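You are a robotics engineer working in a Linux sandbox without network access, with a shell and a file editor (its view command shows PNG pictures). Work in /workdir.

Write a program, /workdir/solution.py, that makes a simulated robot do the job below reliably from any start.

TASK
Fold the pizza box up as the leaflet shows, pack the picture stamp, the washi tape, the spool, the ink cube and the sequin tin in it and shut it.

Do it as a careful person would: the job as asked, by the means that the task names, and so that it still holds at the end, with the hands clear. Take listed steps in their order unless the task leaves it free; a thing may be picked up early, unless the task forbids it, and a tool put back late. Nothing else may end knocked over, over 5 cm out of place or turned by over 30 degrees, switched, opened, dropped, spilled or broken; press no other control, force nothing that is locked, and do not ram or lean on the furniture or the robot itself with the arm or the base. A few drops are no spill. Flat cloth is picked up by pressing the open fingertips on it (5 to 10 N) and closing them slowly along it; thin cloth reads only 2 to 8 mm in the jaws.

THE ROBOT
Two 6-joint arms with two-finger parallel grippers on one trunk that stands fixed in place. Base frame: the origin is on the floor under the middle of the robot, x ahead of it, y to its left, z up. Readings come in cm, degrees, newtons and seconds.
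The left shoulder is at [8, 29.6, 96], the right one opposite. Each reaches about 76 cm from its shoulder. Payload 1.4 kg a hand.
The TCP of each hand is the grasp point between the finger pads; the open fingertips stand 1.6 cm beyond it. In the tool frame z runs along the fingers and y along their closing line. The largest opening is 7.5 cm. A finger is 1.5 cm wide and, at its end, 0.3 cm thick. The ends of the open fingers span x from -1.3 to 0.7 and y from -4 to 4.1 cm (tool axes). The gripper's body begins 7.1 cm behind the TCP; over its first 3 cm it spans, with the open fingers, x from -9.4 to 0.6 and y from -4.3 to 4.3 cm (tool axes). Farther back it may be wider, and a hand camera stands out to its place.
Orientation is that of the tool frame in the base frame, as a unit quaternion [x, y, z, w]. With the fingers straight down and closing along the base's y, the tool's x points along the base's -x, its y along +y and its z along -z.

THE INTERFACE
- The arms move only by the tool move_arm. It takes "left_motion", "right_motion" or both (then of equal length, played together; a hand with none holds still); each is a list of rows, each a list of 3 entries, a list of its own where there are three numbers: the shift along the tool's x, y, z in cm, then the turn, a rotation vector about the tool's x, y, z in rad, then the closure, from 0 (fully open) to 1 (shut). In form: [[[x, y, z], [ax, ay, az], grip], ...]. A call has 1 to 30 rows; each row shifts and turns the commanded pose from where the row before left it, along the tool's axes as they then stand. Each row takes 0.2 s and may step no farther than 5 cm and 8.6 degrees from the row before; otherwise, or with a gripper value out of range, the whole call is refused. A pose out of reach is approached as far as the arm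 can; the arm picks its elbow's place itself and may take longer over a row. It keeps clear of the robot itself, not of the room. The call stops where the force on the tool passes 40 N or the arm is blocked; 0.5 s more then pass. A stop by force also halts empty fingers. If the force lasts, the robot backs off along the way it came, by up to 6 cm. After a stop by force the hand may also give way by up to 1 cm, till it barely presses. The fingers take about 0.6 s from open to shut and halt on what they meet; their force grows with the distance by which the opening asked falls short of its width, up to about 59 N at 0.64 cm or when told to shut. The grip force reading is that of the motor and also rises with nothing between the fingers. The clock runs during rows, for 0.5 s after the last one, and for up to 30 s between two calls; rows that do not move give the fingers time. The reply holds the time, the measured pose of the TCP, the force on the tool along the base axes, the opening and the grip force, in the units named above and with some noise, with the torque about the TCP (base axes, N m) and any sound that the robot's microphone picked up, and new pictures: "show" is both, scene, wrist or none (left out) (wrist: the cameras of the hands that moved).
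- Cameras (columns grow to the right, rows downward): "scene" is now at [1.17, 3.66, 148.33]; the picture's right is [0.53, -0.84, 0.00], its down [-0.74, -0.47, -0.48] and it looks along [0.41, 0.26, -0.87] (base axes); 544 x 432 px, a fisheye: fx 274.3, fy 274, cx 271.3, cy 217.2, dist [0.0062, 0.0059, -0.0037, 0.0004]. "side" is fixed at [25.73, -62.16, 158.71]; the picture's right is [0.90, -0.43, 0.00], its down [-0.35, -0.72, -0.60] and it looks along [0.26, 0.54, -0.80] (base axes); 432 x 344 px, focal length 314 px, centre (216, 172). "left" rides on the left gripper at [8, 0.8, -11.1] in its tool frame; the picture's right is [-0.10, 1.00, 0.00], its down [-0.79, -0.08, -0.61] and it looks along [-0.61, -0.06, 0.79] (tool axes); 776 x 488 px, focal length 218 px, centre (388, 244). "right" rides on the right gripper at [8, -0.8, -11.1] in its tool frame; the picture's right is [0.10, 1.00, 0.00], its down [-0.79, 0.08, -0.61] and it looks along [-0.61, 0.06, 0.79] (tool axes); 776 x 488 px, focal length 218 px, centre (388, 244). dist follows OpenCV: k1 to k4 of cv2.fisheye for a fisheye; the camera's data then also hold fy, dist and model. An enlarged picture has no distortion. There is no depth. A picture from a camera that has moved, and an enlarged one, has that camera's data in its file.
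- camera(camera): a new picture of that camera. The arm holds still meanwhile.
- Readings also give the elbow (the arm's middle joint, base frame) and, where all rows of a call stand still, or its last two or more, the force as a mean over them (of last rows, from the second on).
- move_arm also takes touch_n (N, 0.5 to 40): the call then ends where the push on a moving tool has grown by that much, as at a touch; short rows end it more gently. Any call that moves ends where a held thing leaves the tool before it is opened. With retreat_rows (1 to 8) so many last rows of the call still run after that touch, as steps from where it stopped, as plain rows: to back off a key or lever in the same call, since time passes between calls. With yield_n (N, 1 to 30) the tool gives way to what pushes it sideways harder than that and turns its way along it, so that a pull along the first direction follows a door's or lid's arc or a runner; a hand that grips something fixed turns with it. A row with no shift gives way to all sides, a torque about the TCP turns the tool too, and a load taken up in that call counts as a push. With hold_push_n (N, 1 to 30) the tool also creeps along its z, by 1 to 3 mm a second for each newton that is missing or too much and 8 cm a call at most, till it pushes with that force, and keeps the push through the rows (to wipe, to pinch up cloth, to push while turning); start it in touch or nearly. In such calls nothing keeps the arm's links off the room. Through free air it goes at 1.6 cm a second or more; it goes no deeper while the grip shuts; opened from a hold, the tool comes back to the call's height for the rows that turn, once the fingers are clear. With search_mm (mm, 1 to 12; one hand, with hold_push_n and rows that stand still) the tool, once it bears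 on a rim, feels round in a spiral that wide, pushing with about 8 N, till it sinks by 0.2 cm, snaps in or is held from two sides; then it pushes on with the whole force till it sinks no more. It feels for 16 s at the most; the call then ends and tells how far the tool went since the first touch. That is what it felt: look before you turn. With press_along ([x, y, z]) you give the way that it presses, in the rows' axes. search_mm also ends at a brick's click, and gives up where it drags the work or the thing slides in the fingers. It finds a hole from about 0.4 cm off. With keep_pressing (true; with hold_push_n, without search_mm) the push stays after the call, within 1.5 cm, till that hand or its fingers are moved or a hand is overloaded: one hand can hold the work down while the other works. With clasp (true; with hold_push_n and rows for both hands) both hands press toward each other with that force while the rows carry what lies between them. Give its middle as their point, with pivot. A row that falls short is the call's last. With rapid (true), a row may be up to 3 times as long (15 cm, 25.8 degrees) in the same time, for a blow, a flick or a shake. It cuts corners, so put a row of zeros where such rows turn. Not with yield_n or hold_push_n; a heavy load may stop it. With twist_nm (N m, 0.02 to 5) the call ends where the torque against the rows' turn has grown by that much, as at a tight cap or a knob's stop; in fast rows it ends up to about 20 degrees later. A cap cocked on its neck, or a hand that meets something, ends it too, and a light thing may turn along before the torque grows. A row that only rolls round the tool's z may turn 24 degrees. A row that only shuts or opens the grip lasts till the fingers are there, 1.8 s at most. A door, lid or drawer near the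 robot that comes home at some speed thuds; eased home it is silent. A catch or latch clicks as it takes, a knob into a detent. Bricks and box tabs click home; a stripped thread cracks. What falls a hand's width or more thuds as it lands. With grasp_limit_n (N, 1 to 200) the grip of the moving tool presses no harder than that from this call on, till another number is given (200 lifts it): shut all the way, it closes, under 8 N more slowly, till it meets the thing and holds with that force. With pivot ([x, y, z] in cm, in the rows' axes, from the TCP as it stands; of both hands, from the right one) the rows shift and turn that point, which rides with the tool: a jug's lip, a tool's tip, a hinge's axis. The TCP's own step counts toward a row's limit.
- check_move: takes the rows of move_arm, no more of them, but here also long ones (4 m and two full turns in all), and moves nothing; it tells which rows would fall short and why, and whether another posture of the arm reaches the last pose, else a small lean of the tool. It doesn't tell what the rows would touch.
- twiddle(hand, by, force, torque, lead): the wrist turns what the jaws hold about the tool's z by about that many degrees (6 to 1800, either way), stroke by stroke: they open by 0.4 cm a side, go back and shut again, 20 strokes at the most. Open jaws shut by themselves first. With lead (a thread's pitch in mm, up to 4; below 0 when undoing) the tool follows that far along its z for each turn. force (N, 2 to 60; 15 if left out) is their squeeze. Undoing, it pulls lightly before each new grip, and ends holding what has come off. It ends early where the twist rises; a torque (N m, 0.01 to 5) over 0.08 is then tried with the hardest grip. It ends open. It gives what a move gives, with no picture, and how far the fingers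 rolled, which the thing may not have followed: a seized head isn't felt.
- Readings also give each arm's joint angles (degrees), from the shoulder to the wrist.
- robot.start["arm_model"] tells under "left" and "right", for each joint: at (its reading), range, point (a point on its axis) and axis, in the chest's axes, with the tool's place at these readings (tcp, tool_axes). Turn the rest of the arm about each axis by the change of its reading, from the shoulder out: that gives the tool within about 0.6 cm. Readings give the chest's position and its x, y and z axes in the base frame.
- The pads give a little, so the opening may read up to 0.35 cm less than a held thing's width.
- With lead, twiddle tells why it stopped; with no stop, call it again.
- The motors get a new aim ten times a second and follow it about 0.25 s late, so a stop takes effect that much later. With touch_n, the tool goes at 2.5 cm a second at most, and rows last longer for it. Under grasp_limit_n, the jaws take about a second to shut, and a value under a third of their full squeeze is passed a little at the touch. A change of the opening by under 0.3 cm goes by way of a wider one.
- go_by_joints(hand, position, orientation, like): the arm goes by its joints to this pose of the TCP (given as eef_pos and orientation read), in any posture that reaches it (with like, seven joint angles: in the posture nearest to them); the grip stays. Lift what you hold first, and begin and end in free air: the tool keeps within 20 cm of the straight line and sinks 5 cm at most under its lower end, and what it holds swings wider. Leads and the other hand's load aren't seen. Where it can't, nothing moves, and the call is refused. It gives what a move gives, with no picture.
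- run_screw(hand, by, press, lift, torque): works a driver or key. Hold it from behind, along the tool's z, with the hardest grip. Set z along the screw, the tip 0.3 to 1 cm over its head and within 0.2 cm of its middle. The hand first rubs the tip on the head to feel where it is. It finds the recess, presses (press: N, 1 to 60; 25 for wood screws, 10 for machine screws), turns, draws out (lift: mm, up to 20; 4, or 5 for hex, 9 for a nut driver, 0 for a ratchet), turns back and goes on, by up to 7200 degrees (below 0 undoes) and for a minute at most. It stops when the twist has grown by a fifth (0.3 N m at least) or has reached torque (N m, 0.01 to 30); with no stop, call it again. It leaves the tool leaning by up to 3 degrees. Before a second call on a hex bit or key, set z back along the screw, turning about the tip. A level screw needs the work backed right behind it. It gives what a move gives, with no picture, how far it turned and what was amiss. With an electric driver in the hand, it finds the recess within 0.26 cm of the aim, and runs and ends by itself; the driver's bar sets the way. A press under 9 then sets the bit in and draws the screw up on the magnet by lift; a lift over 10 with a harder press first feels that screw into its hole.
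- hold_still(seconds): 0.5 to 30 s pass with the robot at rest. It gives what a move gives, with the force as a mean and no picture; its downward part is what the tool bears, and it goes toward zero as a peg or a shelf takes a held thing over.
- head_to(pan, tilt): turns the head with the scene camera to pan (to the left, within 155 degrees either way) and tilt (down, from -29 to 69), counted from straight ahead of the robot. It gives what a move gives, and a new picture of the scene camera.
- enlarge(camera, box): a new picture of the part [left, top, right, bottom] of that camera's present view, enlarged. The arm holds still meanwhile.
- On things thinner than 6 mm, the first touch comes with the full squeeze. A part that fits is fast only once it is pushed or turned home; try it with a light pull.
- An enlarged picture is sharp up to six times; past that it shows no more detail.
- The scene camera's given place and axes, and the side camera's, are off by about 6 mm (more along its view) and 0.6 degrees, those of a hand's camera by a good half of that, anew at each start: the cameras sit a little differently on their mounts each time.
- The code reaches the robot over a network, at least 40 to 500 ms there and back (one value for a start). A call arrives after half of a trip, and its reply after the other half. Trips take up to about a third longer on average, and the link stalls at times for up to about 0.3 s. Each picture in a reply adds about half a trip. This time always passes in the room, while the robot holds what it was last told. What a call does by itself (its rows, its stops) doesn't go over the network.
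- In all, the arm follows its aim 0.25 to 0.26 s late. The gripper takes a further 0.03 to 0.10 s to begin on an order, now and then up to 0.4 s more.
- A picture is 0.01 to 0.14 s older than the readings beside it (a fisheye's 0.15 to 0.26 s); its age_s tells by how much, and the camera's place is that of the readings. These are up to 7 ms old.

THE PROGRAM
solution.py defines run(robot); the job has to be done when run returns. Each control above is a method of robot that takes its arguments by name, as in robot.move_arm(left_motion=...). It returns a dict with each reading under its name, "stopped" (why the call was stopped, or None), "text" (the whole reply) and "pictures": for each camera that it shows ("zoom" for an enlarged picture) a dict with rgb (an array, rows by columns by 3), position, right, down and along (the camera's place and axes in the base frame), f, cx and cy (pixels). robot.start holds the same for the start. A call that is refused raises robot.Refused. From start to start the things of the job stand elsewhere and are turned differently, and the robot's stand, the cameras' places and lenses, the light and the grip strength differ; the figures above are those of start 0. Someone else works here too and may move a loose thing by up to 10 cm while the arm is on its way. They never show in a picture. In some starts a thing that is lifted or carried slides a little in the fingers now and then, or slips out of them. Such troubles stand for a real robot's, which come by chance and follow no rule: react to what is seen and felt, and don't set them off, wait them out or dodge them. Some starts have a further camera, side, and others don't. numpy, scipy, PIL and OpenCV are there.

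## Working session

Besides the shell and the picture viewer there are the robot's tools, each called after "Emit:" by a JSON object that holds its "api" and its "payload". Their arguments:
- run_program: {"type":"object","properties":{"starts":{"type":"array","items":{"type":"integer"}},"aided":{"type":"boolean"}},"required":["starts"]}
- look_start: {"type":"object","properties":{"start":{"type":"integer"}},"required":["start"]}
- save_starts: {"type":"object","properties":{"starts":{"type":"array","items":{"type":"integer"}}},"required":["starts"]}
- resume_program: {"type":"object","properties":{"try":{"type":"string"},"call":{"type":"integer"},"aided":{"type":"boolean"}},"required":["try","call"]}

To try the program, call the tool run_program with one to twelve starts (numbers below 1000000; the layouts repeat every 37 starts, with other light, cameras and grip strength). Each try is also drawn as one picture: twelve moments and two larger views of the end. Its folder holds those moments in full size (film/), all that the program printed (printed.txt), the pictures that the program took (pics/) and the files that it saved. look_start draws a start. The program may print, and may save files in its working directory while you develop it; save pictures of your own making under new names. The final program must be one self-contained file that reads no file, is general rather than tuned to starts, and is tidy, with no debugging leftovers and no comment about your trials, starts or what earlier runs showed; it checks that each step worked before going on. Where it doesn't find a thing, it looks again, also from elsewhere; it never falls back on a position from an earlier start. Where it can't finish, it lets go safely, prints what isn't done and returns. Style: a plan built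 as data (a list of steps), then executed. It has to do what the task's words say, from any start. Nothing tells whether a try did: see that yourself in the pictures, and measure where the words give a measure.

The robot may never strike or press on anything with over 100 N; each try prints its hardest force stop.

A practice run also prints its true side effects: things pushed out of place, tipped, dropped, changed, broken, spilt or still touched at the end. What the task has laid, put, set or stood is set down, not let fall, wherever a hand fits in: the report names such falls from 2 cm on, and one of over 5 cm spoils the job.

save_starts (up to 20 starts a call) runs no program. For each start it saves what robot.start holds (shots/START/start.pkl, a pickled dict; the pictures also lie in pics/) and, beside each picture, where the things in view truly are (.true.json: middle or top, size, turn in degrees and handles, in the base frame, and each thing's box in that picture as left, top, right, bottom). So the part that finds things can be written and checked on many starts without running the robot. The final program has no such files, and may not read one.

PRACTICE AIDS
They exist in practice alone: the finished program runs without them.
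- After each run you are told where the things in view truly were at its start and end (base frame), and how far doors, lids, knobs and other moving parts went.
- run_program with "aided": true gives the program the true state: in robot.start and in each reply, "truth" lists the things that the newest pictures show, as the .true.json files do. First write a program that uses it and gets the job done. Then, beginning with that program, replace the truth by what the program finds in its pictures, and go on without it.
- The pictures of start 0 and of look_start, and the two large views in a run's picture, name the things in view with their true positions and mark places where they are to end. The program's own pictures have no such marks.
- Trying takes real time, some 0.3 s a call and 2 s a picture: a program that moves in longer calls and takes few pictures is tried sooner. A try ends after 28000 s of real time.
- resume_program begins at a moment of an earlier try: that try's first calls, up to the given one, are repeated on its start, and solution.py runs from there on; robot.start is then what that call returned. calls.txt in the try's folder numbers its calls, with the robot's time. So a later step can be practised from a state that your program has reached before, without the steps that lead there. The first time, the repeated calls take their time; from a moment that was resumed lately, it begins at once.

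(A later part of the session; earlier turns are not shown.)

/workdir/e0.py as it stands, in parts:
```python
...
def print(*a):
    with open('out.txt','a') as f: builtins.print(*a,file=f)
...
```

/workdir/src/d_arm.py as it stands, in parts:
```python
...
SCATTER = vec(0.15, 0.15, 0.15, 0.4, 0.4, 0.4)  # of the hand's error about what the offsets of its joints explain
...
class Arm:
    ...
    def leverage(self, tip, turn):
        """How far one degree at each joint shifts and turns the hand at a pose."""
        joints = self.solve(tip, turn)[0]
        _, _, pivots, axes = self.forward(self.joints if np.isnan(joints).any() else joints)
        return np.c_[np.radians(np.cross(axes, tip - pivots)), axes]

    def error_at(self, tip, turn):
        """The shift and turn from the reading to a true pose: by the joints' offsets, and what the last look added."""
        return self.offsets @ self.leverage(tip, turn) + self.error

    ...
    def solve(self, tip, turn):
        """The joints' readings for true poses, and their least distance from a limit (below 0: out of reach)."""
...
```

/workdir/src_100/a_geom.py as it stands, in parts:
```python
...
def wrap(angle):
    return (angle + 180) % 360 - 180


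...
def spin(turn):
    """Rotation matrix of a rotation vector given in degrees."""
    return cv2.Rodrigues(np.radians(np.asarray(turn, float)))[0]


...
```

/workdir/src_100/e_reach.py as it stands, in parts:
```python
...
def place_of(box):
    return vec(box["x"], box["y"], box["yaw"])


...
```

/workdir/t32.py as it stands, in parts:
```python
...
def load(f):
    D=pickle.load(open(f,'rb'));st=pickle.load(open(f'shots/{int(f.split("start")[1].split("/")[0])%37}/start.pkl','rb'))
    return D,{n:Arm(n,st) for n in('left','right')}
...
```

```bash
cd /workdir && sed -n 1,260p src/f_fold.py; cat t32.py; cat mk.sh
```

```text
# The tasks of folding.

PAUSE = 5  # rows in a second


def springs_back(angle):
    """Where a crease comes to rest after it was held at this angle."""
    return max(0.0, 0.6 * (angle - 10))


class Task:
    """Tells the ways to do it, makes one attempt, and tells whether it is done."""

    attempts = 4

    def prepare(self, job):
        """Finds what the task has to know besides the box."""

    def next_ways(self, box):
        """Ways of which one should be within reach too before this task is begun."""

    def approach(self, job, arm, way, rest):
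        job.steady(job.other(arm), rest)
        job.go(arm, job.in_room(way.poses[0]))
        job.look(arm)
        if rest and not job.resting:
            job.steady(job.other(arm), rest)
            job.go(arm, job.in_room(way.poses[0]))

    def check(self, job, arm, way):
        ways = self.ways(placed(job.box, (0, 0, 0)))
        pose = job.in_room(next((again for again in ways if again.key == way.key), way).poses[0])
        if arm.margin(pose) > -12:
            job.go(arm, pose)
            job.look(arm)
        else:
            job.look(arm, views=(0, 45, -45))


class Fold(Task):
    """Bends a panel up until it rests at least at the given angle.

    The inner finger holds the card down beside the crease while the outer one lifts the panel's edge,
    a little more in each attempt, and at last lays it over so that it springs back upright.
    """

    attempts = 30
    PRESS = 23
    TIGHT = (0.24, 0.32, 0.4, 0.28, 0.36)  # one after the other while the edge slips off

    def __init__(self, name, depth, least, over, stations=(-4, -2, 0, 2, 4), held=9):
        self.name, self.depth, self.least, self.over, self.stations = name, depth, least, over, stations
        self.held, self.lifted_from, self.slips, self.ease, self.extra = held, None, 0, 0, 0

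    def angle(self, box):
        return box[self.name]

    def done(self, job):
        return self.angle(job.box) >= self.least and self.name not in job.spans

    def check(self, job, arm, way):
        super().check(job, arm, way)
        if self.name in job.spans:
            job.look(arm, views=(0, 45, -45))

    def edge(self, box):
        """How far out and up the panel's edge lies."""
        return self.depth * cos(self.angle(box)), self.depth * sin(self.angle(box))

    def hover(self, box, pinch):
        x, z = self.edge(box)
        return pinch.outer(x + 0.7, max(z + 2, 4))

    def ways(self, box):
        def poses(pinch):
            first = [pinch.outer(self.depth + 0.6, -0.6, -8)] if self.angle(box) < 12 else []
            middle = [pinch.inner(-2, 0, 7), pinch.inner(-3.5, 0, 36, 6)] if self.angle(box) < 48 else []
            last = [] if self.over is None else [pinch.inner(-4.5, 0, 7), pinch.inner(-6, 0, 31, 3)]
            return [self.hover(box, pinch), *first, *middle, *last]
        return pinch_ways(box, self.name, self.stations, poses, (self.name,))

    def attempt(self, job, arm, key):
        self.body, self.arm, self.pinch = job.body, arm, Pinch(job.box, self.name, *key)
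        angle = self.angle(job.box)
        self.body.move(arm, self.hover(job.box, self.pinch))
        flat = angle < 5 or self.lifted_from is not None and angle < min(12, self.lifted_from + 2)
        self.slips += self.lifted_from is not None and angle < self.lifted_from + 4
        self.lifted_from, self.extra = None if flat else angle, 0
        try:
            roll, reached = self.bite() if flat else self.lift(*self.edge(job.box))
            self.release(roll)
            job.expect(self.outcome(max(angle, springs_back(reached))))
            self.ease = max(0, self.ease - 1)
        except Stopped:
            self.ease = min(6, self.ease + 3)
            self.body.back_off(arm, WIDEST, 1)
            job.expect(self.outcome(angle + 5))

    def outcome(self, angle):
        return {self.name: angle}

    def move(self, *poses, **options):
        if not self.body.move(self.arm, *poses, **options):
            raise Stopped

    def press(self, inset, roll, width, force=PRESS, squeeze_to=None, draw=0.0):
        """The pose that presses the inner finger on the card, inset from the crease.

        A share of the force draws inward, as far as the arm reaches, or that finger would slide to the crease.
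        """
        tip, turn, _ = self.pinch.inner(-inset, 0, roll, width)
        force *= 1 + (self.extra - self.ease) / self.PRESS
        poses = [self.arm.pressing((tip, turn, squeeze_to or width), -force * (Z + share * self.pinch.out),
                                   self.pinch.crease - self.pinch.out * inset) for share in np.linspace(draw, 0, 6)]
        return next((pose for pose in poses if self.arm.margin(pose) > -6), poses[-1])

    def release(self, roll):
        """Eases off where the inner finger has come to be, so that it does not drag the box."""
        arm = self.arm
        inset = arm.width / 2 * cos(roll) - self.pinch.place(arm.pose()[0])[0] - 0.5
        easing = np.linspace((roll, min(WIDEST, arm.width + 0.5), 11), (roll / 2, WIDEST, 3), 4)
        self.move(*(self.press(inset, *stage) for stage in easing), self.pinch.inner(-inset, 1))

    def trim(self, force):
        """Corrects the push by what is felt."""
        self.extra = np.clip(self.extra + 0.65 * (force - self.ease - self.arm.force[2]), -9, 16)

    def roll(self, rolls, inset, height, force, tight):
        """Rolls the hand in stages about the inner fingertip. The jaws follow the edge, a little too tight for it."""
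        def span(roll):
            return inset * cos(roll) + self.depth * cos(self.steepness(inset, height, roll))

        arm = self.arm
        for before, after in zip(rolls, rolls[1:]):
            self.trim(force)
            width, asked = arm.width + span(after) - span(before), arm.command[2]
            change = width - tight - asked
            asked += 0 if -0.12 < change < 0.32 else -0.32 if abs(change) < 0.32 else change
            self.move(self.press(inset + 0.4, after, width, force, asked, np.interp(after, (0, 15), (0.1, 0.33))),
                      swing=1.1 if self.slips else 1.6, pace=0.4, grasp_limit_n=max(9, 50 * tight - before / 2))

    def steepness(self, inset, height, roll):
        """The angle between the panel and the jaws' line, with its edge this high on the outer finger."""
        return np.degrees(np.arcsin(min(1, (height + inset * sin(roll)) / self.depth)))

    def bite(self):
        """Feels for the table beside the flat panel, butts the outer finger against the edge, squeezes and rolls."""
        arm, pinch, move, depth = self.arm, self.pinch, self.move, self.depth

        def finger():
            return pinch.place(arm.pose()[0])[0] + WIDEST / 2 * cos(8)

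        move(pinch.outer(depth + 0.6, 1, -8))
        free, aim = arm.force[2], depth - 1.1
        for low in np.arange(0.1, -1.2, -0.2):
            move(pinch.outer(depth + 0.6, low, -8), pace=0.3)
            if arm.force[2] > free + 3:
                break
        move(pinch.outer(aim, low, -8), pace=0.7)
        for _ in range(2):
            if finger() > depth - 0.15:
                aim -= finger() - depth + 0.5
                move(pinch.outer(aim, low, -8))
        inset = WIDEST - 0.1 - finger()
        move(self.press(inset, -4, WIDEST, 16), swing=2)
        self.trim(16)
        move(self.press(inset, -3, WIDEST, 27), pace=0.2)
        move(*[self.press(inset, -3, WIDEST, 27, 5.9, 0.1)] * PAUSE, grasp_limit_n=18)
        if arm.width < 6.1:
            return 0, 0
        self.roll((-3, 4, 10, 16, 22), inset - (WIDEST - arm.width) / 2 - 0.3, 0.1, 26, 0.4)
        return 22, 32

    def lift(self, x, z):
        """Takes the raised edge at (x, z) on the outer finger and rolls it up, or over once it will slide."""
        arm, pinch, move = self.arm, self.pinch, self.move
        inset = min(self.depth + 0.5, WIDEST - 0.55 - x)
        move(pinch.inner(-inset, 1), pinch.inner(-inset, 0.3), self.press(inset, 0, WIDEST, 14))
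        self.trim(14)
        if self.steepness(inset, z, 0) > 48:
            move(self.press(inset, 0, WIDEST), self.press(inset, 12, WIDEST), swing=3, grasp_limit_n=14)
            self.trim(self.PRESS)
            return self.lay_over(inset, 20)
        tight = self.TIGHT[self.slips % len(self.TIGHT)]
        force = self.PRESS + 18 * (tight - self.TIGHT[0])
        move(self.press(inset, 0, WIDEST, force), *[self.press(inset, 0, 6.8, force, 6.4, 0.1)] * PAUSE,
             grasp_limit_n=min(18, 50 * tight))
        rolls = [roll for roll in (0, 7, 15, 23, 30) if roll + self.steepness(inset, z, roll) < (self.over or 180) + 5]
        self.roll(rolls, inset + arm.width - 6.7, z, force, tight)
        self.body.wait(3)
        if rolls[-1] < 30 or self.steepness(inset, z, 30) > 52:
            return self.lay_over(inset, 22)
        return 30, 30 + self.steepness(inset, z, 20)

    def lay_over(self, inset, roll):
        """Closes the jaws so that the outer finger lays the panel over, and holds it there while the crease sets."""
        def laying(roll, width):
            return self.press(inset + 0.3, roll, width + 0.4, squeeze_to=width, draw=0.4)

        arm, move = self.arm, self.move
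        opening = min(arm.command[2], 6.9)
        move(self.press(inset, roll, arm.width, squeeze_to=opening, draw=0.3), swing=5)
        reached = min(self.over, 111 + np.degrees(np.arcsin(min(1, inset * cos(24) / self.depth))))
        radius = min(2.6, 0.55 * inset)
        width = max(1.3, inset + radius * cos(reached) - 0.3)
        last = min(24, np.degrees(np.arctan2(radius * sin(reached), width)))
        count = int(max(0, opening - width) / 0.5) + 2
        closing = np.linspace((roll, opening), (24, min(width, opening)), count)[1:]
        for part in np.array_split(closing, min(3, count - 1)):
            self.trim(self.PRESS)
            move(*[laying(r, w) for r, w in part], swing=3, grasp_limit_n=14)
        self.trim(self.PRESS)
        move(*[laying(last, min(width, opening))] * self.held * PAUSE, swing=3)
        if reached == self.over:
            self.held, self.over = min(20, 2 * self.held + 2), self.over + 3
        return last, reached


ON_LID = [(x, y) for x in (-4, 0, 4) for y in (18, 27)]
ON_FRONT = [(x, -15.8) for x in (-4, 0, 4)]
ON_CORNERS = [(x, -18) for x in (-5.8, 5.8)]


class PressSide(Task):
    """Presses a raised side far over by its edge, so that it springs back to upright and no farther."""

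    attempts = 4

    def __init__(self, name):
        self.name, self.force = name, 20

    def done(self, job):
        return job.box[self.name] >= 86

    @staticmethod
    def on_arc(pinch, angle, radius=4.2):
        return pinch.outer(radius * cos(angle) + CARD / 2, radius * sin(angle), pinch.roll, 3.5)

    def ways(self, box):
        def poses(pinch):
            return [pinch.outer(3, 8, pinch.roll), *(self.on_arc(pinch, angle) for angle in (55, 150, 175))]
        ways = pinch_ways(box, self.name, (-3, 0, 3), poses, (self.name,), rolls=(0, 18))
        swept = [{self.name: angle} for angle in range(60, 170, 20)]
        return steadied(ways, presses(box, ON_LID + ON_FRONT, changes=swept))

    def attempt(self, job, arm, key):
        body, pinch, start = job.body, Pinch(job.box, self.name, *key), job.box[self.name] - 18
        beside = self.on_arc(pinch, start)
        if not (body.move(arm, (beside[0] + 3 * Z, *beside[1:]), beside, pace=1.5, grasp_limit_n=200)
                and body.move(arm, *(self.on_arc(pinch, angle) for angle in np.linspace(start, 125, 7)), pace=0.8)):
            body.back_off(arm, 3.5)
            return job.expect({self.name: job.box[self.name]})
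        body.bear_down(arm, [self.on_arc(pinch, angle) for angle in range(142, 166, 3)], -self.force * (Z + 0.35 * pinch.out))
        body.wait(10)
        body.move(arm, *(self.on_arc(pinch, angle) for angle in np.linspace(150, 72, 7)), pace=0.8)
        job.expect({self.name: 88, **{ear: job.box[ear] for ear in CREASES if PANELS[ear][0] == self.name}})
        self.force += 2


class TurnEar(Task):
# survey residuals after the final calibration
from dev import *
import sys
np.set_printoptions(precision=1,suppress=True,linewidth=200)
def load(f):
    D=pickle.load(open(f,'rb'));st=pickle.load(open(f'shots/{int(f.split("start")[1].split("/")[0])%37}/start.pkl','rb'))
    return D,{n:Arm(n,st) for n in('left','right')}
if __name__=='__main__':
  for f in sorted(glob.glob(f'runs/{sys.argv[1]}_*/data.pkl')):
    D,A=load(f);n=next(i for i in range(10,30) if all((D[i]['offsets'][a]==D[i+1]['offsets'][a]).all() for a in A));P=place_of(D[n]['expected']);o=[]
    for d in D[:n]:
        a=A[d['arm']];a.offsets=D[n]['offsets'][a.name];tip=d['tip']+d['error'][:3];pl=place_of(d['box'])
        along=np.array([(*X,0,0,0),(*Y,0,0,0),(*np.radians(np.cross(Z,tip-pl)),*Z)])
        r=d['error']-wrap(pl-P)@along-a.error_at(tip,spin(d['error'][3:])@d['turn']);c=np.linalg.norm(r/SCATTER)
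        o.append(f"{c:.0f}"+(f"(e{d['joints'][2]:.0f})" if d['joints'][2]<38 else ''))
    print(f[5:-9],D[0]['arm'][0],*o,*[D[n]['offsets'][a] for a in A])
cd /workdir; cat src/[a-x]_*.py e0.py e.py > solution.py; python3 -m py_compile solution.py; date +%T
```

```bash
cd /workdir && cat > t33.py <<'EOF'
from t32 import *
for f in sorted(glob.glob(f'runs/{sys.argv[1]}/data.pkl')):
    D,A=load(f);n=next(i for i in range(10,30) if all((D[i]['offsets'][a]==D[i+1]['offsets'][a]).all() for a in A));P=place_of(D[n]['expected'])
    print(f)
    for d in D[:n]:
        a=A[d['arm']];a.offsets=D[n]['offsets'][a.name];tip=d['tip']+d['error'][:3];pl=place_of(d['box'])
        along=np.array([(*X,0,0,0),(*Y,0,0,0),(*np.radians(np.cross(Z,tip-pl)),*Z)])
        r=d['error']-wrap(pl-P)@along-a.error_at(tip,spin(d['error'][3:])@d['turn']);c=np.linalg.norm(r/SCATTER)
        L=a.leverage(tip,spin(d['error'][3:])@d['turn'])
        print(a.name[0],d['joints'],r,'%.0f'%c,np.linalg.solve(L.T,r)+a.offsets, '%.2f'%d['match'].get('all',0) if 'match' in d else '')
EOF
python3 t33.py '101_start32'; python3 t32.py '101' | cut -c1-150
```

```text
runs/101_start32/data.pkl
r [13.7 49.2 58.3 72.4 90.  17.9] [ 0.2  0.4  0.5  0.1 -0.5 -0.4] 5 [-1.7  2.6 -3.   7.1  1.2  2.2] 0.96
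r [ 34.3  49.2  64.9  37.7  90.5 -56.6] [-0.  -0.2  0.  -0.5  0.2 -0.4] 2 [-2.1  2.4 -1.4  6.7  1.6  1.6] 0.98
r [ 24.4  34.3 105.1  -8.1  85.3  54.3] [-0.   0.1  0.1  0.5 -0.3  0.6] 2 [-2.2  2.  -0.4  5.1  0.5  1.3] 1.00
r [ 38.4  66.2  30.9  62.7 116.4  64.3] [-2.4 -1.6 -3.5 -3.4  4.8  0. ] 33 [-1.9 -0.4 11.5  2.   0.8  1.7] 0.99
r [-14.2  16.  109.2  49.3  59.2  25. ] [ 1.7 -0.2  1.   0.3 -2.6 -0.2] 15 [-2.2  2.7 -4.   5.9  0.3  1.6] 0.97
r [ 20.5  65.2  32.6  62.1  61.1 -67.7] [-3.2 -1.2 -3.  -2.2  5.6 -0.3] 34 [-2.  -2.4 14.3  1.1  1.2  1.9] 0.98
r [ 52.2  16.3 110.4  49.7 118.6 -28.2] [  2.9   5.2   3.1   6.1 -10.1  -1.6] 54 [  1.3   5.4 -10.2   3.8   7.2   6. ] 0.88
r [ 34.4  32.2 108.2  -9.3  92.4 -58. ] [ 0.  -0.  -0.2 -0.3  0.2 -0. ] 2 [-2.   2.5 -1.3  6.4  1.4  1.4] 0.97
r [ 20.6  65.7  31.3  62.6  61.1 -67.4] [-4.3  0.9 -2.9 -1.2  9.  -0.9] 42 [ -0.8   8.6 -12.1  17.7  -4.5   3.7] 0.98
l [ 51.6  56.7  50.2  43.3  90.8 -18.4] [ 0.   0.1  0.  -0.1 -0.3  0.2] 1 [ 1.4  0.   0.9 -0.2 -0.3 -1.8] 0.98
l [41.7 58.4 57.6 20.6 90.1  1.2] [-0.   0.1  0.2  0.1 -0.2  0.2] 2 [ 1.4  0.2  0.1  0.5 -0.2 -1.9] 0.99
l [28.  41.  87.4 45.3 60.7 42.3] [ 0.  -0.1  0.2  0.3 -0.2  0.1] 2 [ 1.6  0.4 -0.6  0.9 -0.2 -1.5] 0.93
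l [ 57.1  54.5  63.1  54.6 119.4 -41.7] [ 0.1 -0.1 -0.  -0.2 -0.1  0.1] 1 [ 1.4  0.9 -0.9  0.7 -0.6 -1.8] 0.94
l [ 51.7  33.7 107.6  -3.8  86.9  57.6] [-0.1  0.1 -0.1  0.3 -0.1 -0.2] 1 [ 1.5  0.7 -0.3  0.7 -0.4 -2.1] 0.99
l [ 66.6  67.8  43.   26.3  93.1 -54.9] [ 0.1  0.  -0.3 -0.1 -0.   0.2] 2 [ 1.3  0.8  0.  -0.  -0.4 -1.8] 0.99
l [ 45.4  22.9 125.7 -11.1  94.7 -53.8] [ 0.   0.1  0.2 -0.3  0.  -0.1] 1 [ 1.1  0.3 -0.3  0.7 -1.  -2. ] 0.95
l [23.4 35.6 81.9 58.7 60.8 37.1] [ 0.  -0.2  0.2 -0.1 -0.2  0.1] 2 [ 1.5  0.6 -0.7  0.7 -0.5 -1.7] 0.93
l [58.9 65.9 46.1 25.2 87.9 59. ] [-0.2  0.1 -0.2  0.1 -0.1 -0.3] 2 [ 1.5  0.4  0.6 -0.  -0.5 -2.2] 0.97
101_start1 r 2 1 1(e35) 2 2 2 1(e36) 2 2 2 2 1 1 2 1 3 2 2 [ 0.8  0.2 -0.1 -2.4  0.7 -0.4] [-0.6  0.1 -0.1 -0.8  0.7  2.4]
101_start21 r 2 1 2 2 3 2 1 2 3 1 2 1 2 1 2 1(e32) 1 2(e36) [ 2.7  0.5 -0.7 -3.3  1.   0.2] [-2.9  0.5  0.   2.7 -0.   1.9]
101_start26 r 2 1 1 2(e34) 2 2(e34) 2 2(e31) 2 1 1 1 1 3(e37) 2 1(e38) 2 2 [-0.3  0.2  0.6  0.6 -0.5 -0.5] [-0.8  0.5 -0.3  1.5 -0.9 -1.1]
101_start27 r 2 3 2 3 1 2 1 1 1 2 2 1 2 2 2 2(e35) 2 2 [ 1.5  0.1 -0.  -1.9  1.   0. ] [-1.6 -0.3  0.7  0.9  0.2  0.2]
101_start28 r 2 1 1 3 2 3 3 2 1 2 3 2 3 3(e35) 2 2 2(e36) 2 [ 0.6  0.6  0.1  0.   2.3 -2.8] [0.  0.2 0.  0.4 1.1 3.1]
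101_start29 r 2 3 1 3 2(e36) 2 2(e36) 3 3 2 2 2 2 3 2 1 2 2 [ 0.3  0.9 -1.   1.   0.2  0.6] [ 0.9 -0.5  1.  -0.2  3.2 -4.5]
101_start30 r 2 3 2 5 2 2 3 4 4 2 3 3 2 3 3 2 3 2 [ 1.6  0.9 -0.8 -2.1 -1.5  0.2] [-2.2  0.8  0.1  3.3  1.4 -1.3]
101_start31 r 2 1 1 2 2 2 1 2 1 2 1 2 1 1 2(e37) 2 2 2(e38) [ 1.3  0.8 -1.  -1.6 -1.6  2.9] [-1.5  0.4  0.   1.7  2.9  1.3]
101_start32 r 5 2 2 33(e31) 15 34(e33) 54 2 42(e31) 1 2 2 1 1 2 1 2 2 [ 1.4  0.7 -0.4  0.6 -0.5 -1.9] [-2.1  2.1 -0.8  5.9  1.2  1.5]
101_start33 r 2 2 2 2 2 2 2 2 2 1 2 3 1 3 1 3 2 2 [ 1.3  0.8 -0.4 -1.  -0.4  2. ] [-1.1  0.5  0.2  2.3  2.7 -2.3]
101_start34 r 2 1 2 2 3 1 2 3 1 2 3 2 2(e34) 2 2 1(e31) 2 2(e34) [-1.7 -0.4  1.4 -2.  -2.3  1.6] [ 0.1 -0.5  0.2 -3.6 -0.7  0.5]
101_start36 r 2 2 3 4 3 2 2 4 1 2(e37) 1 3 3 2(e36) 1 3(e31) 1(e36) 2 [ 1.6  0.2 -0.2 -2.8  2.6 -4.4] [ 0.2 -0.2  0.3 -0.6  2.6 -0.6]
```

```bash
cd /workdir && cat src/x_dbg.py e0.py; sed -n 1,60p e.py; python3 - <<'EOF'
import pickle,numpy as np
L=pickle.load(open('runs/101_start32/log.pkl','rb'))
print(type(L),len(L),type(L[0]))
print(L[3] if not isinstance(L[3],dict) else {k:(str(v)[:100]) for k,v in L[3].items()})
EOF
```

```text
import time,pickle
from PIL import Image
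np.set_printoptions(precision=2,suppress=True,linewidth=170)
def tr(r):
    o=[]
    for t in r.get('truth',[]):
        n=t['name'].replace('pizza box','').strip().replace('right ','R').replace('left ','L').replace('front ','f').replace('back ','b').replace('lid w','w')
        if 'now' in t and abs(t['now'])>1.5: o.append(f"{n} {t['now']:.0f}")
        if n=='': o.append(f"{t['centre'][0]},{t['centre'][1]},{t['yaw']:.0f}"+(f" t{t['tilt']}" if t['tilt'] else ''))
    return '; '.join(sorted(o))
TN={'front wall':'front','wall top':'top','inner wall':'inner','back wall':'back','lid flap':'flap','right lid wing':'right wing','left lid wing':'left wing'}
def tbox(r,box=None):
    box=box or flat_box(0,0,0);ch={}
    for t in r['truth']:
        n=t['name'].replace('pizza box','').strip()
        if n=='': ch.update(x=t['centre'][0],y=t['centre'][1],yaw=t['yaw'])
        elif 'now' in t: ch[TN.get(n,n)]=t['now']
    return box.but(ch)
def patch(robot):
    if 'arm_model' not in robot.start: robot.start['arm_model']=ARM_MODEL
def rep(b,arm,tag):
    print(tag,(arm.tip-arm.command[0]).round(1),arm.force.round(0),arm.width,b.reply[arm.name+'_grasp_force'],tr(b.reply),b.reply['stopped'] or '',*[l for l in b.reply['text'].split('\n') if 'sound' in l or 'click' in l or 'heard' in l])
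ARM_MODEL= {'left': {'at': [11.4, 20.19, 0.0, 86.66, 73.43, 90.21, 11.26], 'range': [[-148.0, 173.0], [-88.0, 118.0], [0.0, 0.0], [2.0, 175.0], [-88.0, 88.0], [2.0, 178.0], [-118.0, 118.0]], 'point': [[6.0, 30.0, -4.09], [7.96, 29.6, 0.0], [7.96, 29.6, 0.0], [16.89, 27.8, 24.78], [41.58, 22.82, 23.42], [45.42, 22.05, 16.0], [41.53, 22.85, 12.49]], 'axis': [[0.0, 0.0, -1.0], [0.1977, 0.9803, 0.0], [0.0, 0.0, 0.0], [0.1977, 0.9803, 0.0], [0.1977, 0.9803, 0.0], [0.9802, -0.1977, -0.0049], [0.004, -0.0046, 1.0]], 'slides': [False, False, False, False, False, False, False], 'tcp': [37.08, 22.92, -0.59], 'tool_axes': [[-1.0, 0.0026, 0.004], [0.0026, 1.0, 0.0046], [-0.004, 0.0046, -1.0]]}, 'right': {'at': [45.01, 18.99, 0.0, 88.32, 72.58, 90.1, 44.83], 'range': [[-148.0, 173.0], [-88.0, 118.0], [0.0, 0.0], [2.0, 175.0], [-88.0, 88.0], [2.0, 178.0], [-118.0, 118.0]], 'point': [[6.0, -30.0, -4.09], [7.41, -28.58, 0.0], [7.41, -28.58, 0.0], [13.49, -22.51, 24.96], [31.29, -4.71, 23.4], [34.09, -1.9, 16.01], [31.31, -4.7, 12.47]], 'axis': [[0.0, 0.0, 1.0], [-0.7072, 0.707, 0.0], [0.0, 0.0, 0.0], [-0.7072, 0.707, 0.0], [-0.7072, 0.707, 0.0], [-0.707, -0.7072, -0.002], [0.0027, 0.0001, -1.0]], 'slides': [False, False, False, False, False, False, False], 'tcp': [26.94, -4.71, -0.64], 'tool_axes': [[-1.0, -0.0031, -0.0027], [-0.0031, 1.0, 0.0001], [0.0027, 0.0001, -1.0]]}}
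LOG=[];DATA=[];PICS=[];CALLS=[0];LAST={}
import builtins,traceback
def print(*a):
    with open('out.txt','a') as f: builtins.print(*a,file=f)
_note=Body.note
def note(s,r):
    _note(s,r);LOG.append(({k:v for k,v in r.items() if k!='pictures'},{a.name:a.command for a in s.arms}))
    if r['stopped'] or 'out of reach' in r['text']: print('  !!',len(LOG),str(r['stopped'])[:60],[l[:80] for l in r['text'].split('\n') if 'out of reach' in l])
    if r.get('heard'): print('  ))',len(LOG),str(r['heard'])[:60])
Body.note=note
def flush():
    pickle.dump(LOG,open('log.pkl','wb'));pickle.dump(DATA,open('data.pkl','wb'));pickle.dump(PICS,open('pics.pkl','wb'))
def jpg(pic): return dict(pic,rgb=cv2.imencode('.jpg',pic['rgb'],[1,97])[1])
def short(s): return s.replace('right ','R').replace('left ','L').replace('front e','fe').replace('back e','be')
def known(T): return {TN.get(n,n):t['now'] for t in T if 'now' in t for n in [t['name'].replace('pizza box','').strip()]}
_glance=Job.glance
def glance(job,arm):
    d=dict(expected=dict(job.box),spans=dict(job.spans),drift=job.drift,tip=arm.tip,turn=arm.turn,before=arm.error_at(*arm.pose())-.4*arm.error,model=arm.error_at(*arm.pose())-arm.error,offsets={a.name:a.offsets for a in job.body.arms},arm=arm.name,call=len(LOG),width=arm.width,joints=arm.joints,room=dict(vars(job.room),barred=set()),
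           mounts={a.name:a.mount for a in job.body.arms},both={a.name:a.error for a in job.body.arms},resting=job.resting and (job.resting[0].name,*job.resting[1:]),commands={a.name:a.command for a in job.body.arms},clicks=job.body.clicks,goods=dict(job.goods))
    out=box,e,m=_glance(job,arm);r=job.robot.last;T=r.get('truth',[]);K=known(T)
    DATA.append(dict(d,pic=jpg(arm.view(r['pictures'][arm.name])),box=dict(box),error=e,truth=T,match=m,n=CALLS[0]))
    ch=[k for k in box if abs(wrap(box[k]-LAST.get(k,0)))>(.9 if k in('x','y') else 3)]
    LAST.update({k:box[k] for k in ch})
    bad=[f'{k} {box[k]:.0f}!={K[k]:.0f}' for k in K if abs(box[k]-K[k])>6]
    if ch or bad or m.get('all',0)<.65: print(f" L{len(DATA)-1} c{CALLS[0]}/{len(LOG)} t{job.body.reply['clock']:.0f} {arm.name[0]} m{m.get('all',0):.1f}",short(' '.join([f'{k} {box[k]:.0f}' for k in ch]+bad)))
    return out
Job.glance=glance
_sb=Job.shift_box
def sb(job,arm,way,goal):
    print('shift',arm.name,way.key,place_of(job.box).round(0),goal.round(0));_sb(job,arm,way,goal)
Job.shift_box=sb
class Counted:
    def __init__(s,r): s.r=r;s.start=r.start;s.Refused=r.Refused;patch(r)
    def __getattr__(s,n):
        def call(**k):
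            CALLS[0]+=1;s.last=r=getattr(s.r,n)(**k)
            if n in('head_to','enlarge') or n=='camera' and KEEP[0]: PICS.append(dict(n=CALLS[0],call=n,args=k,truth=r.get('truth'),pic=jpg(list(r['pictures'].values())[0])))
            return r
        return call
KEEP=[0]
_spot=Pack.spot
def spot(s,pic,near,reach):
    f=_spot(s,pic,near,reach);T={t['name']:t for t in s.job.robot.last.get('truth',[])}
    PICS.append(dict(n=CALLS[0],call='spot',good=s.name,near=near,reach=reach,found=f,truth=T,pic=jpg(pic)))
    print(' spot',CALLS[0],s.name,f and f[0].round(1),f and s.name in T and (f[0]-T[s.name]['centre'])[:2].round(1));return f
Pack.spot=spot
def resumed(robot,d):
    job=Job(robot);job.box=Box(d['box']);job.room=Room(0,0,0);vars(job.room).update(d['room']);job.drift=(.3,.3,1);job.doubt=(.2,.2,.2,.7,.7,.35);job.body.clicks=d['clicks'];job.goods=d['goods']
    for a in job.body.arms: a.mount=np.array(d['mounts'][a.name]);a.error=np.array(d['both'][a.name]);a.offsets=np.array(d['offsets'][a.name]);a.command=tuple(map(np.array,d['commands'][a.name]))
    if d['resting']: job.resting=(getattr(job.body,d['resting'][0]),d['resting'][1],tuple(map(np.array,d['resting'][2])))
    CALLS[0]=d['n'];return job
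def steps(job,first,last=99):
    plan=make_plan()
    for t in plan[7][1]: t.job=job
    for i in range(first,min(last,len(plan))):
        job.work(plan[i][1],[t for _,l in plan[i+1:i+2] for t in l if l is not plan[i][1]]);print('done',plan[i][0])
_run=run
def run(robot):
    try: main(Counted(robot))
    except Trouble as t: print('TROUBLE',t)
    except Exception: print(traceback.format_exc()[-900:])
    finally: flush()
_fa=Fold.attempt
def fa(s,job,arm,key): n=len(LOG);_fa(s,job,arm,key);print('V',s.name,s.slips%5,int(s.slips>0),arm.name,n,len(LOG))
Fold.attempt=fa
def main(robot): _run(robot)
_si=Pack.sight
def si(s,arm,key):
    r=_si(s,arm,key);print(' sight',arm.name[0],r and ((r[0]-s.job.goods[s.name][0]).round(1),round(r[2])));return r
Pack.sight=si
<class 'list'> 870 <class 'tuple'>
({'stopped': None, 'text': "clock: 13.6\nleft_eef_pos: [31.39, 42.07, 98.46]\nleft_orientation: [-0.174, 0.969, 0.031, 0.171]\nleft_contact_force: [1.1, -0.2, -0.5]\nleft_moment: [0.02, 0.0, 0.03]\nleft_width: 7.53\nleft_grasp_force: 0.0\nleft_joint angles: [-25.6, -6.9, 0.0, 109.8, 57.1, 88.3, -5.0]\nleft_elbow: [5.09, 29.41, 122.36]\nright_eef_pos: [47.37, -18.64, 87.38]\nright_orientation: [-0.138, 0.99, 0.0, 0.0]\nright_contact_force: [-2.6, -0.7, -0.5]\nright_moment: [0.01, -0.03, 0.06]\nright_width: 7.5\nright_grasp_force: 0.1\nright_joint angles: [15.4, 49.6, 0.0, 58.0, 72.4, 90.0, -0.5]\nright_elbow: [27.32, -24.2, 113.04]\nright joints allow a turn about the tool's z of: [120.0, -120.0]\nchest position: [0.01, 0.0, 96.0]\nchest axes: [[1.0, 0.0, 0.0], [0.0, 1.0, 0.0], [0.0, 0.0, 1.0]]\nhead pan, tilt: [0.0, 62.0]", 'clock': 13.6, 'left_eef_pos': [31.39, 42.07, 98.46], 'left_orientation': [-0.174, 0.969, 0.031, 0.171], 'left_contact_force': [1.1, -0.2, -0.5], 'left_moment':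 [0.02, 0.0, 0.03], 'left_width': 7.53, 'left_grasp_force': 0.0, 'left_joint angles': [-25.6, -6.9, 0.0, 109.8, 57.1, 88.3, -5.0], 'left_elbow': [5.09, 29.41, 122.36], 'right_eef_pos': [47.37, -18.64, 87.38], 'right_orientation': [-0.138, 0.99, 0.0, 0.0], 'right_contact_force': [-2.6, -0.7, -0.5], 'right_moment': [0.01, -0.03, 0.06], 'right_width': 7.5, 'right_grasp_force': 0.1, 'right_joint angles': [15.4, 49.6, 0.0, 58.0, 72.4, 90.0, -0.5], 'right_elbow': [27.32, -24.2, 113.04], "right joints allow a turn about the tool's z of": [120.0, -120.0], 'chest position': [0.01, 0.0, 96.0], 'chest axes': [[1.0, 0.0, 0.0], [0.0, 1.0, 0.0], [0.0, 0.0, 1.0]], 'head pan, tilt': [0.0, 62.0], 'truth': [{'name': 'pizza box', 'centre': [47.4, -13.6, 74.1], 'size': [16.3, 17.3, 0.3], 'yaw': -174.0, 'tilt': 0, 'foot_top_z': [74.0, 74.3]}, {'name': 'picture stamp', 'centre': [43.7, 23.0, 75.9], 'size': [5.0, 3.6, 2.2], 'yaw': 126.0, 'tilt': 0, 'foot_top_z': [74.8, 77.0]}, {'name': 'pizza box inside', 'top': [47.4, -13.8, 74.3], 'size': [13.6, 13.6], 'yaw': -174.0}, {'name': 'washi tape', 'centre': [35.8, 18.2, 75.7], 'size': [4.2, 4.2, 1.8], 'yaw': 120.0, 'tilt': 0, 'foot_top_z': [74.8, 76.6]}, {'name': 'spool', 'centre': [36.1, 26.9, 76.3], 'size': [3.8, 3.8, 3.0], 'yaw': 120.0, 'tilt': 0, 'foot_top_z': [74.8, 77.8]}, {'name': 'ink cube', 'centre': [44.3, 31.9, 75.8], 'size': [3.4, 3.4, 2.0], 'yaw': 111.0, 'tilt': 0, 'foot_top_z': [74.8, 76.8]}, {'name': 'sequin tin', 'centre': [51.7, 27.6, 75.9], 'size': [4.4, 4.4, 2.2], 'yaw': 120.0, 'tilt': 0, 'foot_top_z': [74.8, 77.0]}, {'name': 'pizza box back wall', 'centre': [48.7, -24.8, 74.1], 'moves': 'turns', 'axis': [-0.99, -0.11, 0.0], 'pivot': [48.4, -22.2, 74.1], 'now': -0.0, 'shut_open': [90.0, 0.0]}, {'name': 'pizza box right back ear',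 'centre': [38.0, -25.9, 74.1], 'handles': [[38.7, -28.0, 74.1]], 'moves': 'turns', 'axis': [-0.99, -0.11, 0.0], 'pivot': [37.6, -23.1, 74.1], 'now': 0.0, 'shut_open': [90.0, 0.0]}, {'name': 'pizza box right side', 'centre': [36.8, -14.8, 74.1], 'moves': 'turns', 'axis': [-0.11, 0.99, 0.0], 'pivot': [39.3, -14.5, 74.1], 'now': -0.0, 'shut_open': [90.0, 0.0]}, {'name': 'pizza box left back ear', 'centre': [59.3, -23.5, 74.1], 'handles': [[58.5, -25.8, 74.1]], 'moves': 'turns', 'axis': [-0.99, -0.11, 0.0], 'pivot': [59.0, -20.7, 74.1], 'now': 0.0, 'shut_open': [90.0, 0.0]}, {'name': 'pizza box left side', 'centre': [58.1, -12.4, 74.1], 'moves': 'turns', 'axis': [0.11, -0.99, 0.0], 'pivot': [55.5, -12.7, 74.1], 'now': -0.0, 'shut_open': [90.0, 0.0]}, {'name': 'pizza box lid', 'centre': [49.8, -35.4, 74.1], 'moves': 'turns', 'axis': [-0.99, -0.11, 0.0], 'pivot': [48.9, -27.3, 74.1], 'now': 0.0, 'shut_open': [90.0, 0.0]}, {'name': 'pizza box front wall', 'centre': [46.2, -2.5, 74.1], 'moves': 'turns', 'axis': [0.99, 0.11, 0.0], 'pivot': [46.5, -5.0, 74.1], 'now': -0.0, 'shut_open': [90.0, 0.0]}, {'name': 'pizza box right lid wing', 'centre': [40.3, -36.8, 74.1], 'handles': [[38.9, -38.2, 74.1]], 'moves': 'turns', 'axis': [-0.11, 0.99, 0.0], 'pivot': [42.2, -36.3, 74.1], 'now': 0.0, 'shut_open': [90.0, 0.0]}, {'name': 'pizza box right front ear', 'centre': [35.5, -3.6, 74.1], 'handles': [[35.7, -1.3, 74.1]], 'moves': 'turns', 'axis': [0.99, 0.11, 0.0], 'pivot': [35.8, -6.5, 74.1], 'now': -0.0, 'shut_open': [90.0, 0.0]}]}, {'left': (array([31.97693217, 42.06711381, 96.98967477]), array([[-8.82519093e-01, -3.43449576e-01,  3.21251364e-01],
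       [-3.22682634e-01,  9.39171108e-01,  1.17616103e-01],
       [-3.42105200e-01,  1.36219934e-04, -9.39661648e-01]]), 7.5), 'right': (array([ 47.41811385, -18.47808758,  86.        ]), array([[-0.96339987, -0.26806845,  0.        ],
       [-0.26806845,  0.96339987,  0.        ],
       [ 0.        ,  0.        , -1.        ]]), 7.5)})
```

```bash
cd /workdir && python3 - <<'EOF'
import pickle,numpy as np
from scipy.spatial.transform import Rotation as R
np.set_printoptions(precision=1,suppress=True,linewidth=200)
L=pickle.load(open('runs/101_start32/log.pkl','rb'))
for i,(r,c) in enumerate(L[:24]):
    T=R.from_quat(r['right_orientation']).as_matrix();tip=r['right_eef_pos']+T@[0,0,1.6]
    print(i,r['clock'],np.array(r['right_joint angles'])[[0,1,3,4,5,6]],tip-c['right'][0],r['right_contact_force'],r['stopped'])
EOF
```

```text
0 1.9 [46.6 22.2 83.8 73.5 89.7 46.4] [-0.  0.  0.] [-1.6, -1.1, -0.6] None
1 5.2 [-25.   -6.9 108.9  58.4  88.7  -4.6] [-0.1  0.   0.4] [1.6, -1.3, 1.1] None
2 11.6 [ 17.   48.8  59.2  71.8  89.8 -18.2] [ 0.  -0.2 -0.1] [-8.0, -1.5, -0.9] None
3 13.6 [15.4 49.6 58.  72.4 90.  -0.5] [-0.  -0.2 -0.2] [-2.6, -0.7, -0.5] None
4 15.6 [13.7 49.2 58.3 72.4 90.  17.9] [ 0.1 -0.1 -0. ] [-2.7, -0.6, -0.5] None
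5 21.0 [ 34.3  49.2  64.9  37.7  90.5 -56.6] [-0.  -0.1 -0. ] [-2.5, -1.5, -0.4] None
6 26.2 [ 24.4  34.3 105.1  -8.1  85.3  54.3] [-0.   0.  -0.1] [4.4, 2.7, -1.2] None
7 29.6 [ 38.4  66.2  30.9  62.7 116.4  64.3] [0.2 0.5 0.5] [-8.7, -6.8, -0.7] None
8 33.4 [-14.2  16.  109.2  49.3  59.2  25. ] [-0.   0.1  0.3] [3.2, -1.8, 1.4] None
9 39.0 [ 20.5  65.2  32.6  62.1  61.1 -67.7] [0.3 0.2 0.6] [-11.2, -4.1, -1.1] None
10 42.7 [ 52.2  16.3 110.4  49.7 118.6 -28.2] [-0.2 -0.2 -0.2] [4.2, 5.5, -0.4] None
11 47.1 [ 34.4  32.2 108.2  -9.3  92.4 -58. ] [0.3 0.1 0.1] [-2.7, -1.8, -0.9] None
12 50.3 [ 20.6  65.7  31.3  62.6  61.1 -67.4] [0.5 0.2 0.7] [-11.7, -4.8, -0.5] None
13 56.4 [-24.6  -9.1 111.   51.1  87.2  -6.8] [-0.1 -0.   0. ] [2.9, -2.9, 2.7] None
14 61.0 [-24.6  -9.1 111.2  51.1  87.2  -6.8] [-0.1  0.  -0.1] [0.6, -1.1, 2.0] None
15 62.9 [-24.6  -9.1 111.2  51.1  87.2  -6.8] [-0.1  0.  -0.1] [2.0, -0.9, 2.0] None
16 64.9 [-24.6  -9.1 111.2  51.1  87.2  -6.8] [-0.1  0.  -0.1] [1.3, -0.8, 1.7] None
17 67.8 [-24.6  -9.1 111.2  51.1  87.2  -6.8] [-0.1  0.  -0.1] [1.0, -0.7, 0.9] None
18 71.4 [-24.6  -9.1 111.2  51.1  87.2  -6.8] [-0.2  0.  -0.1] [0.1, -1.5, 0.7] None
19 76.3 [-24.6  -9.1 111.2  51.1  87.2  -6.8] [-0.2  0.  -0.1] [0.3, 0.7, 1.1] None
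20 81.5 [-24.6  -9.1 111.2  51.1  87.2  -6.8] [-0.2  0.  -0.1] [0.1, 0.0, 0.2] None
21 87.1 [-24.6  -9.1 111.2  51.1  87.2  -6.8] [-0.2  0.  -0.1] [-0.3, -0.2, -0.1] None
22 90.3 [-24.6  -9.1 111.2  51.1  87.2  -6.8] [-0.2  0.1 -0.1] [0.0, -1.0, 0.7] None
23 95.5 [-24.6  -9.1 111.2  51.1  87.2  -6.8] [-0.2  0.  -0.1] [-0.3, -0.5, 0.2] None
```

```bash
cd /workdir && cat > t34.py <<'EOF'
from t32 import *
for f in sorted(glob.glob(f'runs/{sys.argv[1]}/data.pkl')):
    D,A=load(f);o=[];allv=[]
    for i,d in enumerate(D):
        a=d['arm'];loc=d['turn'].T@(np.array(d['pic']['position'])-d['tip'])
        allv.append((a,loc))
    med={a:np.median([l for b,l in allv if b==a],0) for a in A}
    for i,(a,l) in enumerate(allv):
        if np.linalg.norm(l-med[a])>.35: o.append(f"{i}{a[0]}:{np.linalg.norm(l-med[a]):.1f}(e{D[i]['joints'][2]:.0f})")
    print(f[5:-9],len(D),*o)
EOF
python3 t34.py '10[01]_*' | cut -c1-220
```

```text
100_start10 126
100_start16 127
100_start17 115
100_start21 109
100_start22 115
100_start24 114
100_start25 152
100_start26 104
100_start27 113
100_start34 93
100_start35 120
100_start9 126
101_start1 119
101_start21 117
101_start26 108
101_start27 102
101_start28 111
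101_start29 107
101_start30 107
101_start31 105
101_start32 111
101_start33 117
101_start34 103
101_start36 103
```

```bash
cd /workdir && cat > t35.py <<'EOF'
from t32 import *
for f in sorted(glob.glob(f'runs/{sys.argv[1]}/data.pkl')):
    D,A=load(f)
    for d in D[:10]:
        a=A[d['arm']];tip=d['tip']+d['error'][:3];T=spin(d['error'][3:])@d['turn']
        print(a.name[0],d['joints'],'before',d['before'],'found',d['error'],place_of(d['box']),d['offsets'][a.name],a.solve(tip,T)[0][2])
    print([ (t['centre'],t['yaw']) for t in D[0]['truth'] if t['name']=='pizza box'])
EOF
python3 t35.py '101_start32'; sed -n 95,178p src/c_fit.py
```

```text
r [13.7 49.2 58.3 72.4 90.  17.9] before [0. 0. 0. 0. 0. 0.] found [-0.1 -0.2 -0.1 -3.   6.1 -0.5] [ 47.6 -13.1 188.1] [0. 0. 0. 0. 0. 0.] 40.663469650775795
r [ 34.3  49.2  64.9  37.7  90.5 -56.6] before [-1.9 -2.9 -1.6 -4.1  4.8 -2.4] found [-2.  -3.  -2.1 -4.9  5.8 -2.3] [ 45.7 -14.5 186.6] [-1.   0.   1.9  4.3  1.3  0.9] 66.39244729732712
r [ 24.4  34.3 105.1  -8.1  85.3  54.3] before [-2.6 -2.2 -2.7 -2.9  6.6 -2.6] found [-2.4 -2.1 -2.8 -2.3  6.4 -1.9] [ 44.9 -14.6 186.1] [-0.8 -0.3  3.1  4.3  1.3  1.3] 108.19832017342492
r [ 38.4  66.2  30.9  62.7 116.4  64.3] before [-1.8 -2.6 -1.6 -4.5  4.6 -2.3] found [-3.1 -3.6 -5.  -8.2  9.2 -2.7] [ 46.5 -13.3 185.5] [-0.6  0.6  1.6  4.9  1.2  1.5] 29.37587864734627
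r [-14.2  16.  109.2  49.3  59.2  25. ] before [-2.7  0.2 -0.5  0.9  7.9 -2. ] found [-1.8 -0.1  0.5  1.1  5.3 -2.8] [ 44.4 -13.9 185.5] [-0.6  0.8  1.2  5.1  1.2  1.4] 109.53295968457508
r [ 20.5  65.2  32.6  62.1  61.1 -67.7] before [-2.5 -1.6 -1.9 -3.2  7.1 -2.3] found [-4.3 -2.3 -4.7 -6.  12.6 -2.7] [ 47.  -13.1 185.7] [-0.4  1.5  0.   5.5  1.1  1.8] 32.53680852438184
r [ 52.2  16.3 110.4  49.7 118.6 -28.2] before [-1.2 -2.1 -0.1 -5.5  2.9 -2.1] found [-2.  -3.   2.9  0.3 -7.4 -4.4] [ 41.7 -20.3 185.3] [-0.4  1.7 -0.4  5.6  1.2  1.9] 117.9810691470787
r [ 34.4  32.2 108.2  -9.3  92.4 -58. ] before [-1.7 -1.8 -2.8 -3.4  6.  -2.6] found [-1.6 -1.9 -3.  -4.3  6.1 -2.7] [ 45.5 -13.7 185.9] [-0.4  1.8 -0.6  5.7  1.2  1.8] 107.55183077953865
r [ 20.6  65.7  31.3  62.6  61.1 -67.4] before [-2.5 -1.8 -2.  -3.5  7.2 -2.3] found [-2.4 -0.7 -5.3 -7.2 13.1  2. ] [ 50.1 -11.5 191. ] [-0.5  1.8 -0.4  5.8  1.3  1.6] nan
l [ 51.6  56.7  50.2  43.3  90.8 -18.4] before [0. 0. 0. 0. 0. 0.] found [-0.2  0.  -0.5  1.  -0.  -0.3] [ 47.1 -14.2 187.3] [0. 0. 0. 0. 0. 0.] 49.58457559668827
[([47.4, -13.6, 74.1], -174.0)]
        return np.minimum(5 * np.log1p(((values - self.known) / self.doubt) ** 2 / 9), 45 / self.doubt).sum(-1)

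    def worth(self, values):
        return self.sight.evidence(*self.state(values))[0] - self.surprise(values)

    def settle(self, values, spread, without=(), silhouette=False):
        """Lets many guesses, spread around the values, slide onto the nearest edges, and returns the best."""
        marks = self.sight.marks(*self.state(values))
        skipped = np.isin(marks[1], hanging_on(without)) | marks[4] & silhouette
        flat, panel, normal, weight, on_card = (column[~skipped] for column in marks)
        if len(flat) < 12:
            return values

        def pixels(guess):
            box, camera = self.state(guess)
            return project(camera, box.carry(flat, panel))

        uv, reach = pixels(values), 60 if spread > 0.5 else 16
        slope = np.array([((pixels(values + 0.01 * e) - uv) * normal).sum(1) / 0.01 for e in np.eye(len(values))])
        profiles = self.sight.profiles(uv, normal, on_card, reach).astype(np.float32)
        peaks = profiles * (profiles >= cv2.dilate(profiles, np.ones((1, 3))))
        steps, rows = np.arange(-reach, reach + 1), np.arange(len(uv))
        pairs = (slope[:, None] * slope).reshape(-1, len(uv))
        guesses = values + spread * self.doubt * self.chance.normal(size=(1500 if spread > 0.5 else 30, len(values)))
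        guesses[0] = values
        for width, count in ((6, 80), (4, 40), (2.5, 12), (1.7, 1)):
            scores = peaks[:, None] * np.exp(-0.5 * ((steps[:, None] - steps) / width) ** 2, dtype=np.float32)
            nearest = scores.argmax(2)
            for move in range(4):
                offsets = (guesses - values) @ slope
                peak = nearest[rows, (offsets + reach + 0.5).clip(0, 2 * reach).astype(int)]
                gaps = steps[peak] - offsets
                pull = weight * peaks[rows, peak] * np.exp(-0.5 * (gaps / width) ** 2)
                if move == 0:
                    best = np.argsort(self.surprise(guesses) - 2.5 * pull.sum(1))[:count]
                    guesses, gaps, pull = guesses[best], gaps[best], pull[best]
                pull *= 2.5 / width ** 2
                matrix = (pull @ pairs.T).reshape(-1, len(values), len(values)) + np.diag(self.doubt ** -2)
                drift = (pull * gaps) @ slope.T - (guesses - self.known) / self.doubt ** 2
                guesses = guesses + np.linalg.solve(matrix, drift[..., None])[..., 0]
        return guesses[0]

    def scan(self, values, name, low, high):
        """The values with that angle of one crease which is worth most. The inner wall bends along with the top."""
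        way = np.r_[np.zeros(6), [key == name or (name, key) == ("top", "inner") for key in self.names]]
        angles = np.arange(low, high, {"back": 1.2, "lid": 1.5, "front": 2.5, "top": 2.0}.get(name, 3.5))
        return max([values, *(np.where(way, angle, values) for angle in angles)], key=self.worth)

    def roam(self, shift, swivel):
        """Seeks a box that may have moved far, and goes on from the likeliest place."""
        def covered(guess):
            return self.sight.gain[self.sight.outline(*self.state(guess)) > 0].sum()

        spread = np.r_[np.zeros(6), [{"x": shift, "y": shift, "yaw": swivel}.get(key, 0) for key in self.names]]
        guesses = [self.known] * 6
        for narrow in (1.0, 0.5, 0.25):
            more = np.repeat(guesses, 25, 0)
            guesses = sorted([*guesses, *(more + narrow * spread * self.chance.normal(size=more.shape))], key=covered)[-6:]
        settled = []
        for self.known in guesses:
            settled.append(self.settle(self.settle(self.known, 1.0), 1.0))
        self.values = max(settled, key=lambda guess: self.sight.evidence(*self.state(guess))[0])
        self.known = np.where(spread, self.values, self.known)

    def solve(self, spans):
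        """Finds the place first, then each crease that may lie anywhere in a span, then all together.

        While the match is poor it starts again from the box's silhouette alone.
        """
        found = []
        for without, silhouette in ((spans, False), (spans, True), ((), True)):
            values = self.settle(self.values, 1.0, without, silhouette)
            for name in CREASES * (1 + any(PANELS[name][0] in spans for name in spans)):
                if name in spans:
                    values = self.scan(values, name, *spans[name])
            found.append(self.settle(self.settle(values, 0.3, (), silhouette), 0.1))
            self.values = max(found, key=self.worth)
            box, camera = self.state(self.values)
            match = self.sight.evidence(box, camera)[1]
            if match.get("all", 0) > 0.88:
                break
        return box, self.values[:6], match
```

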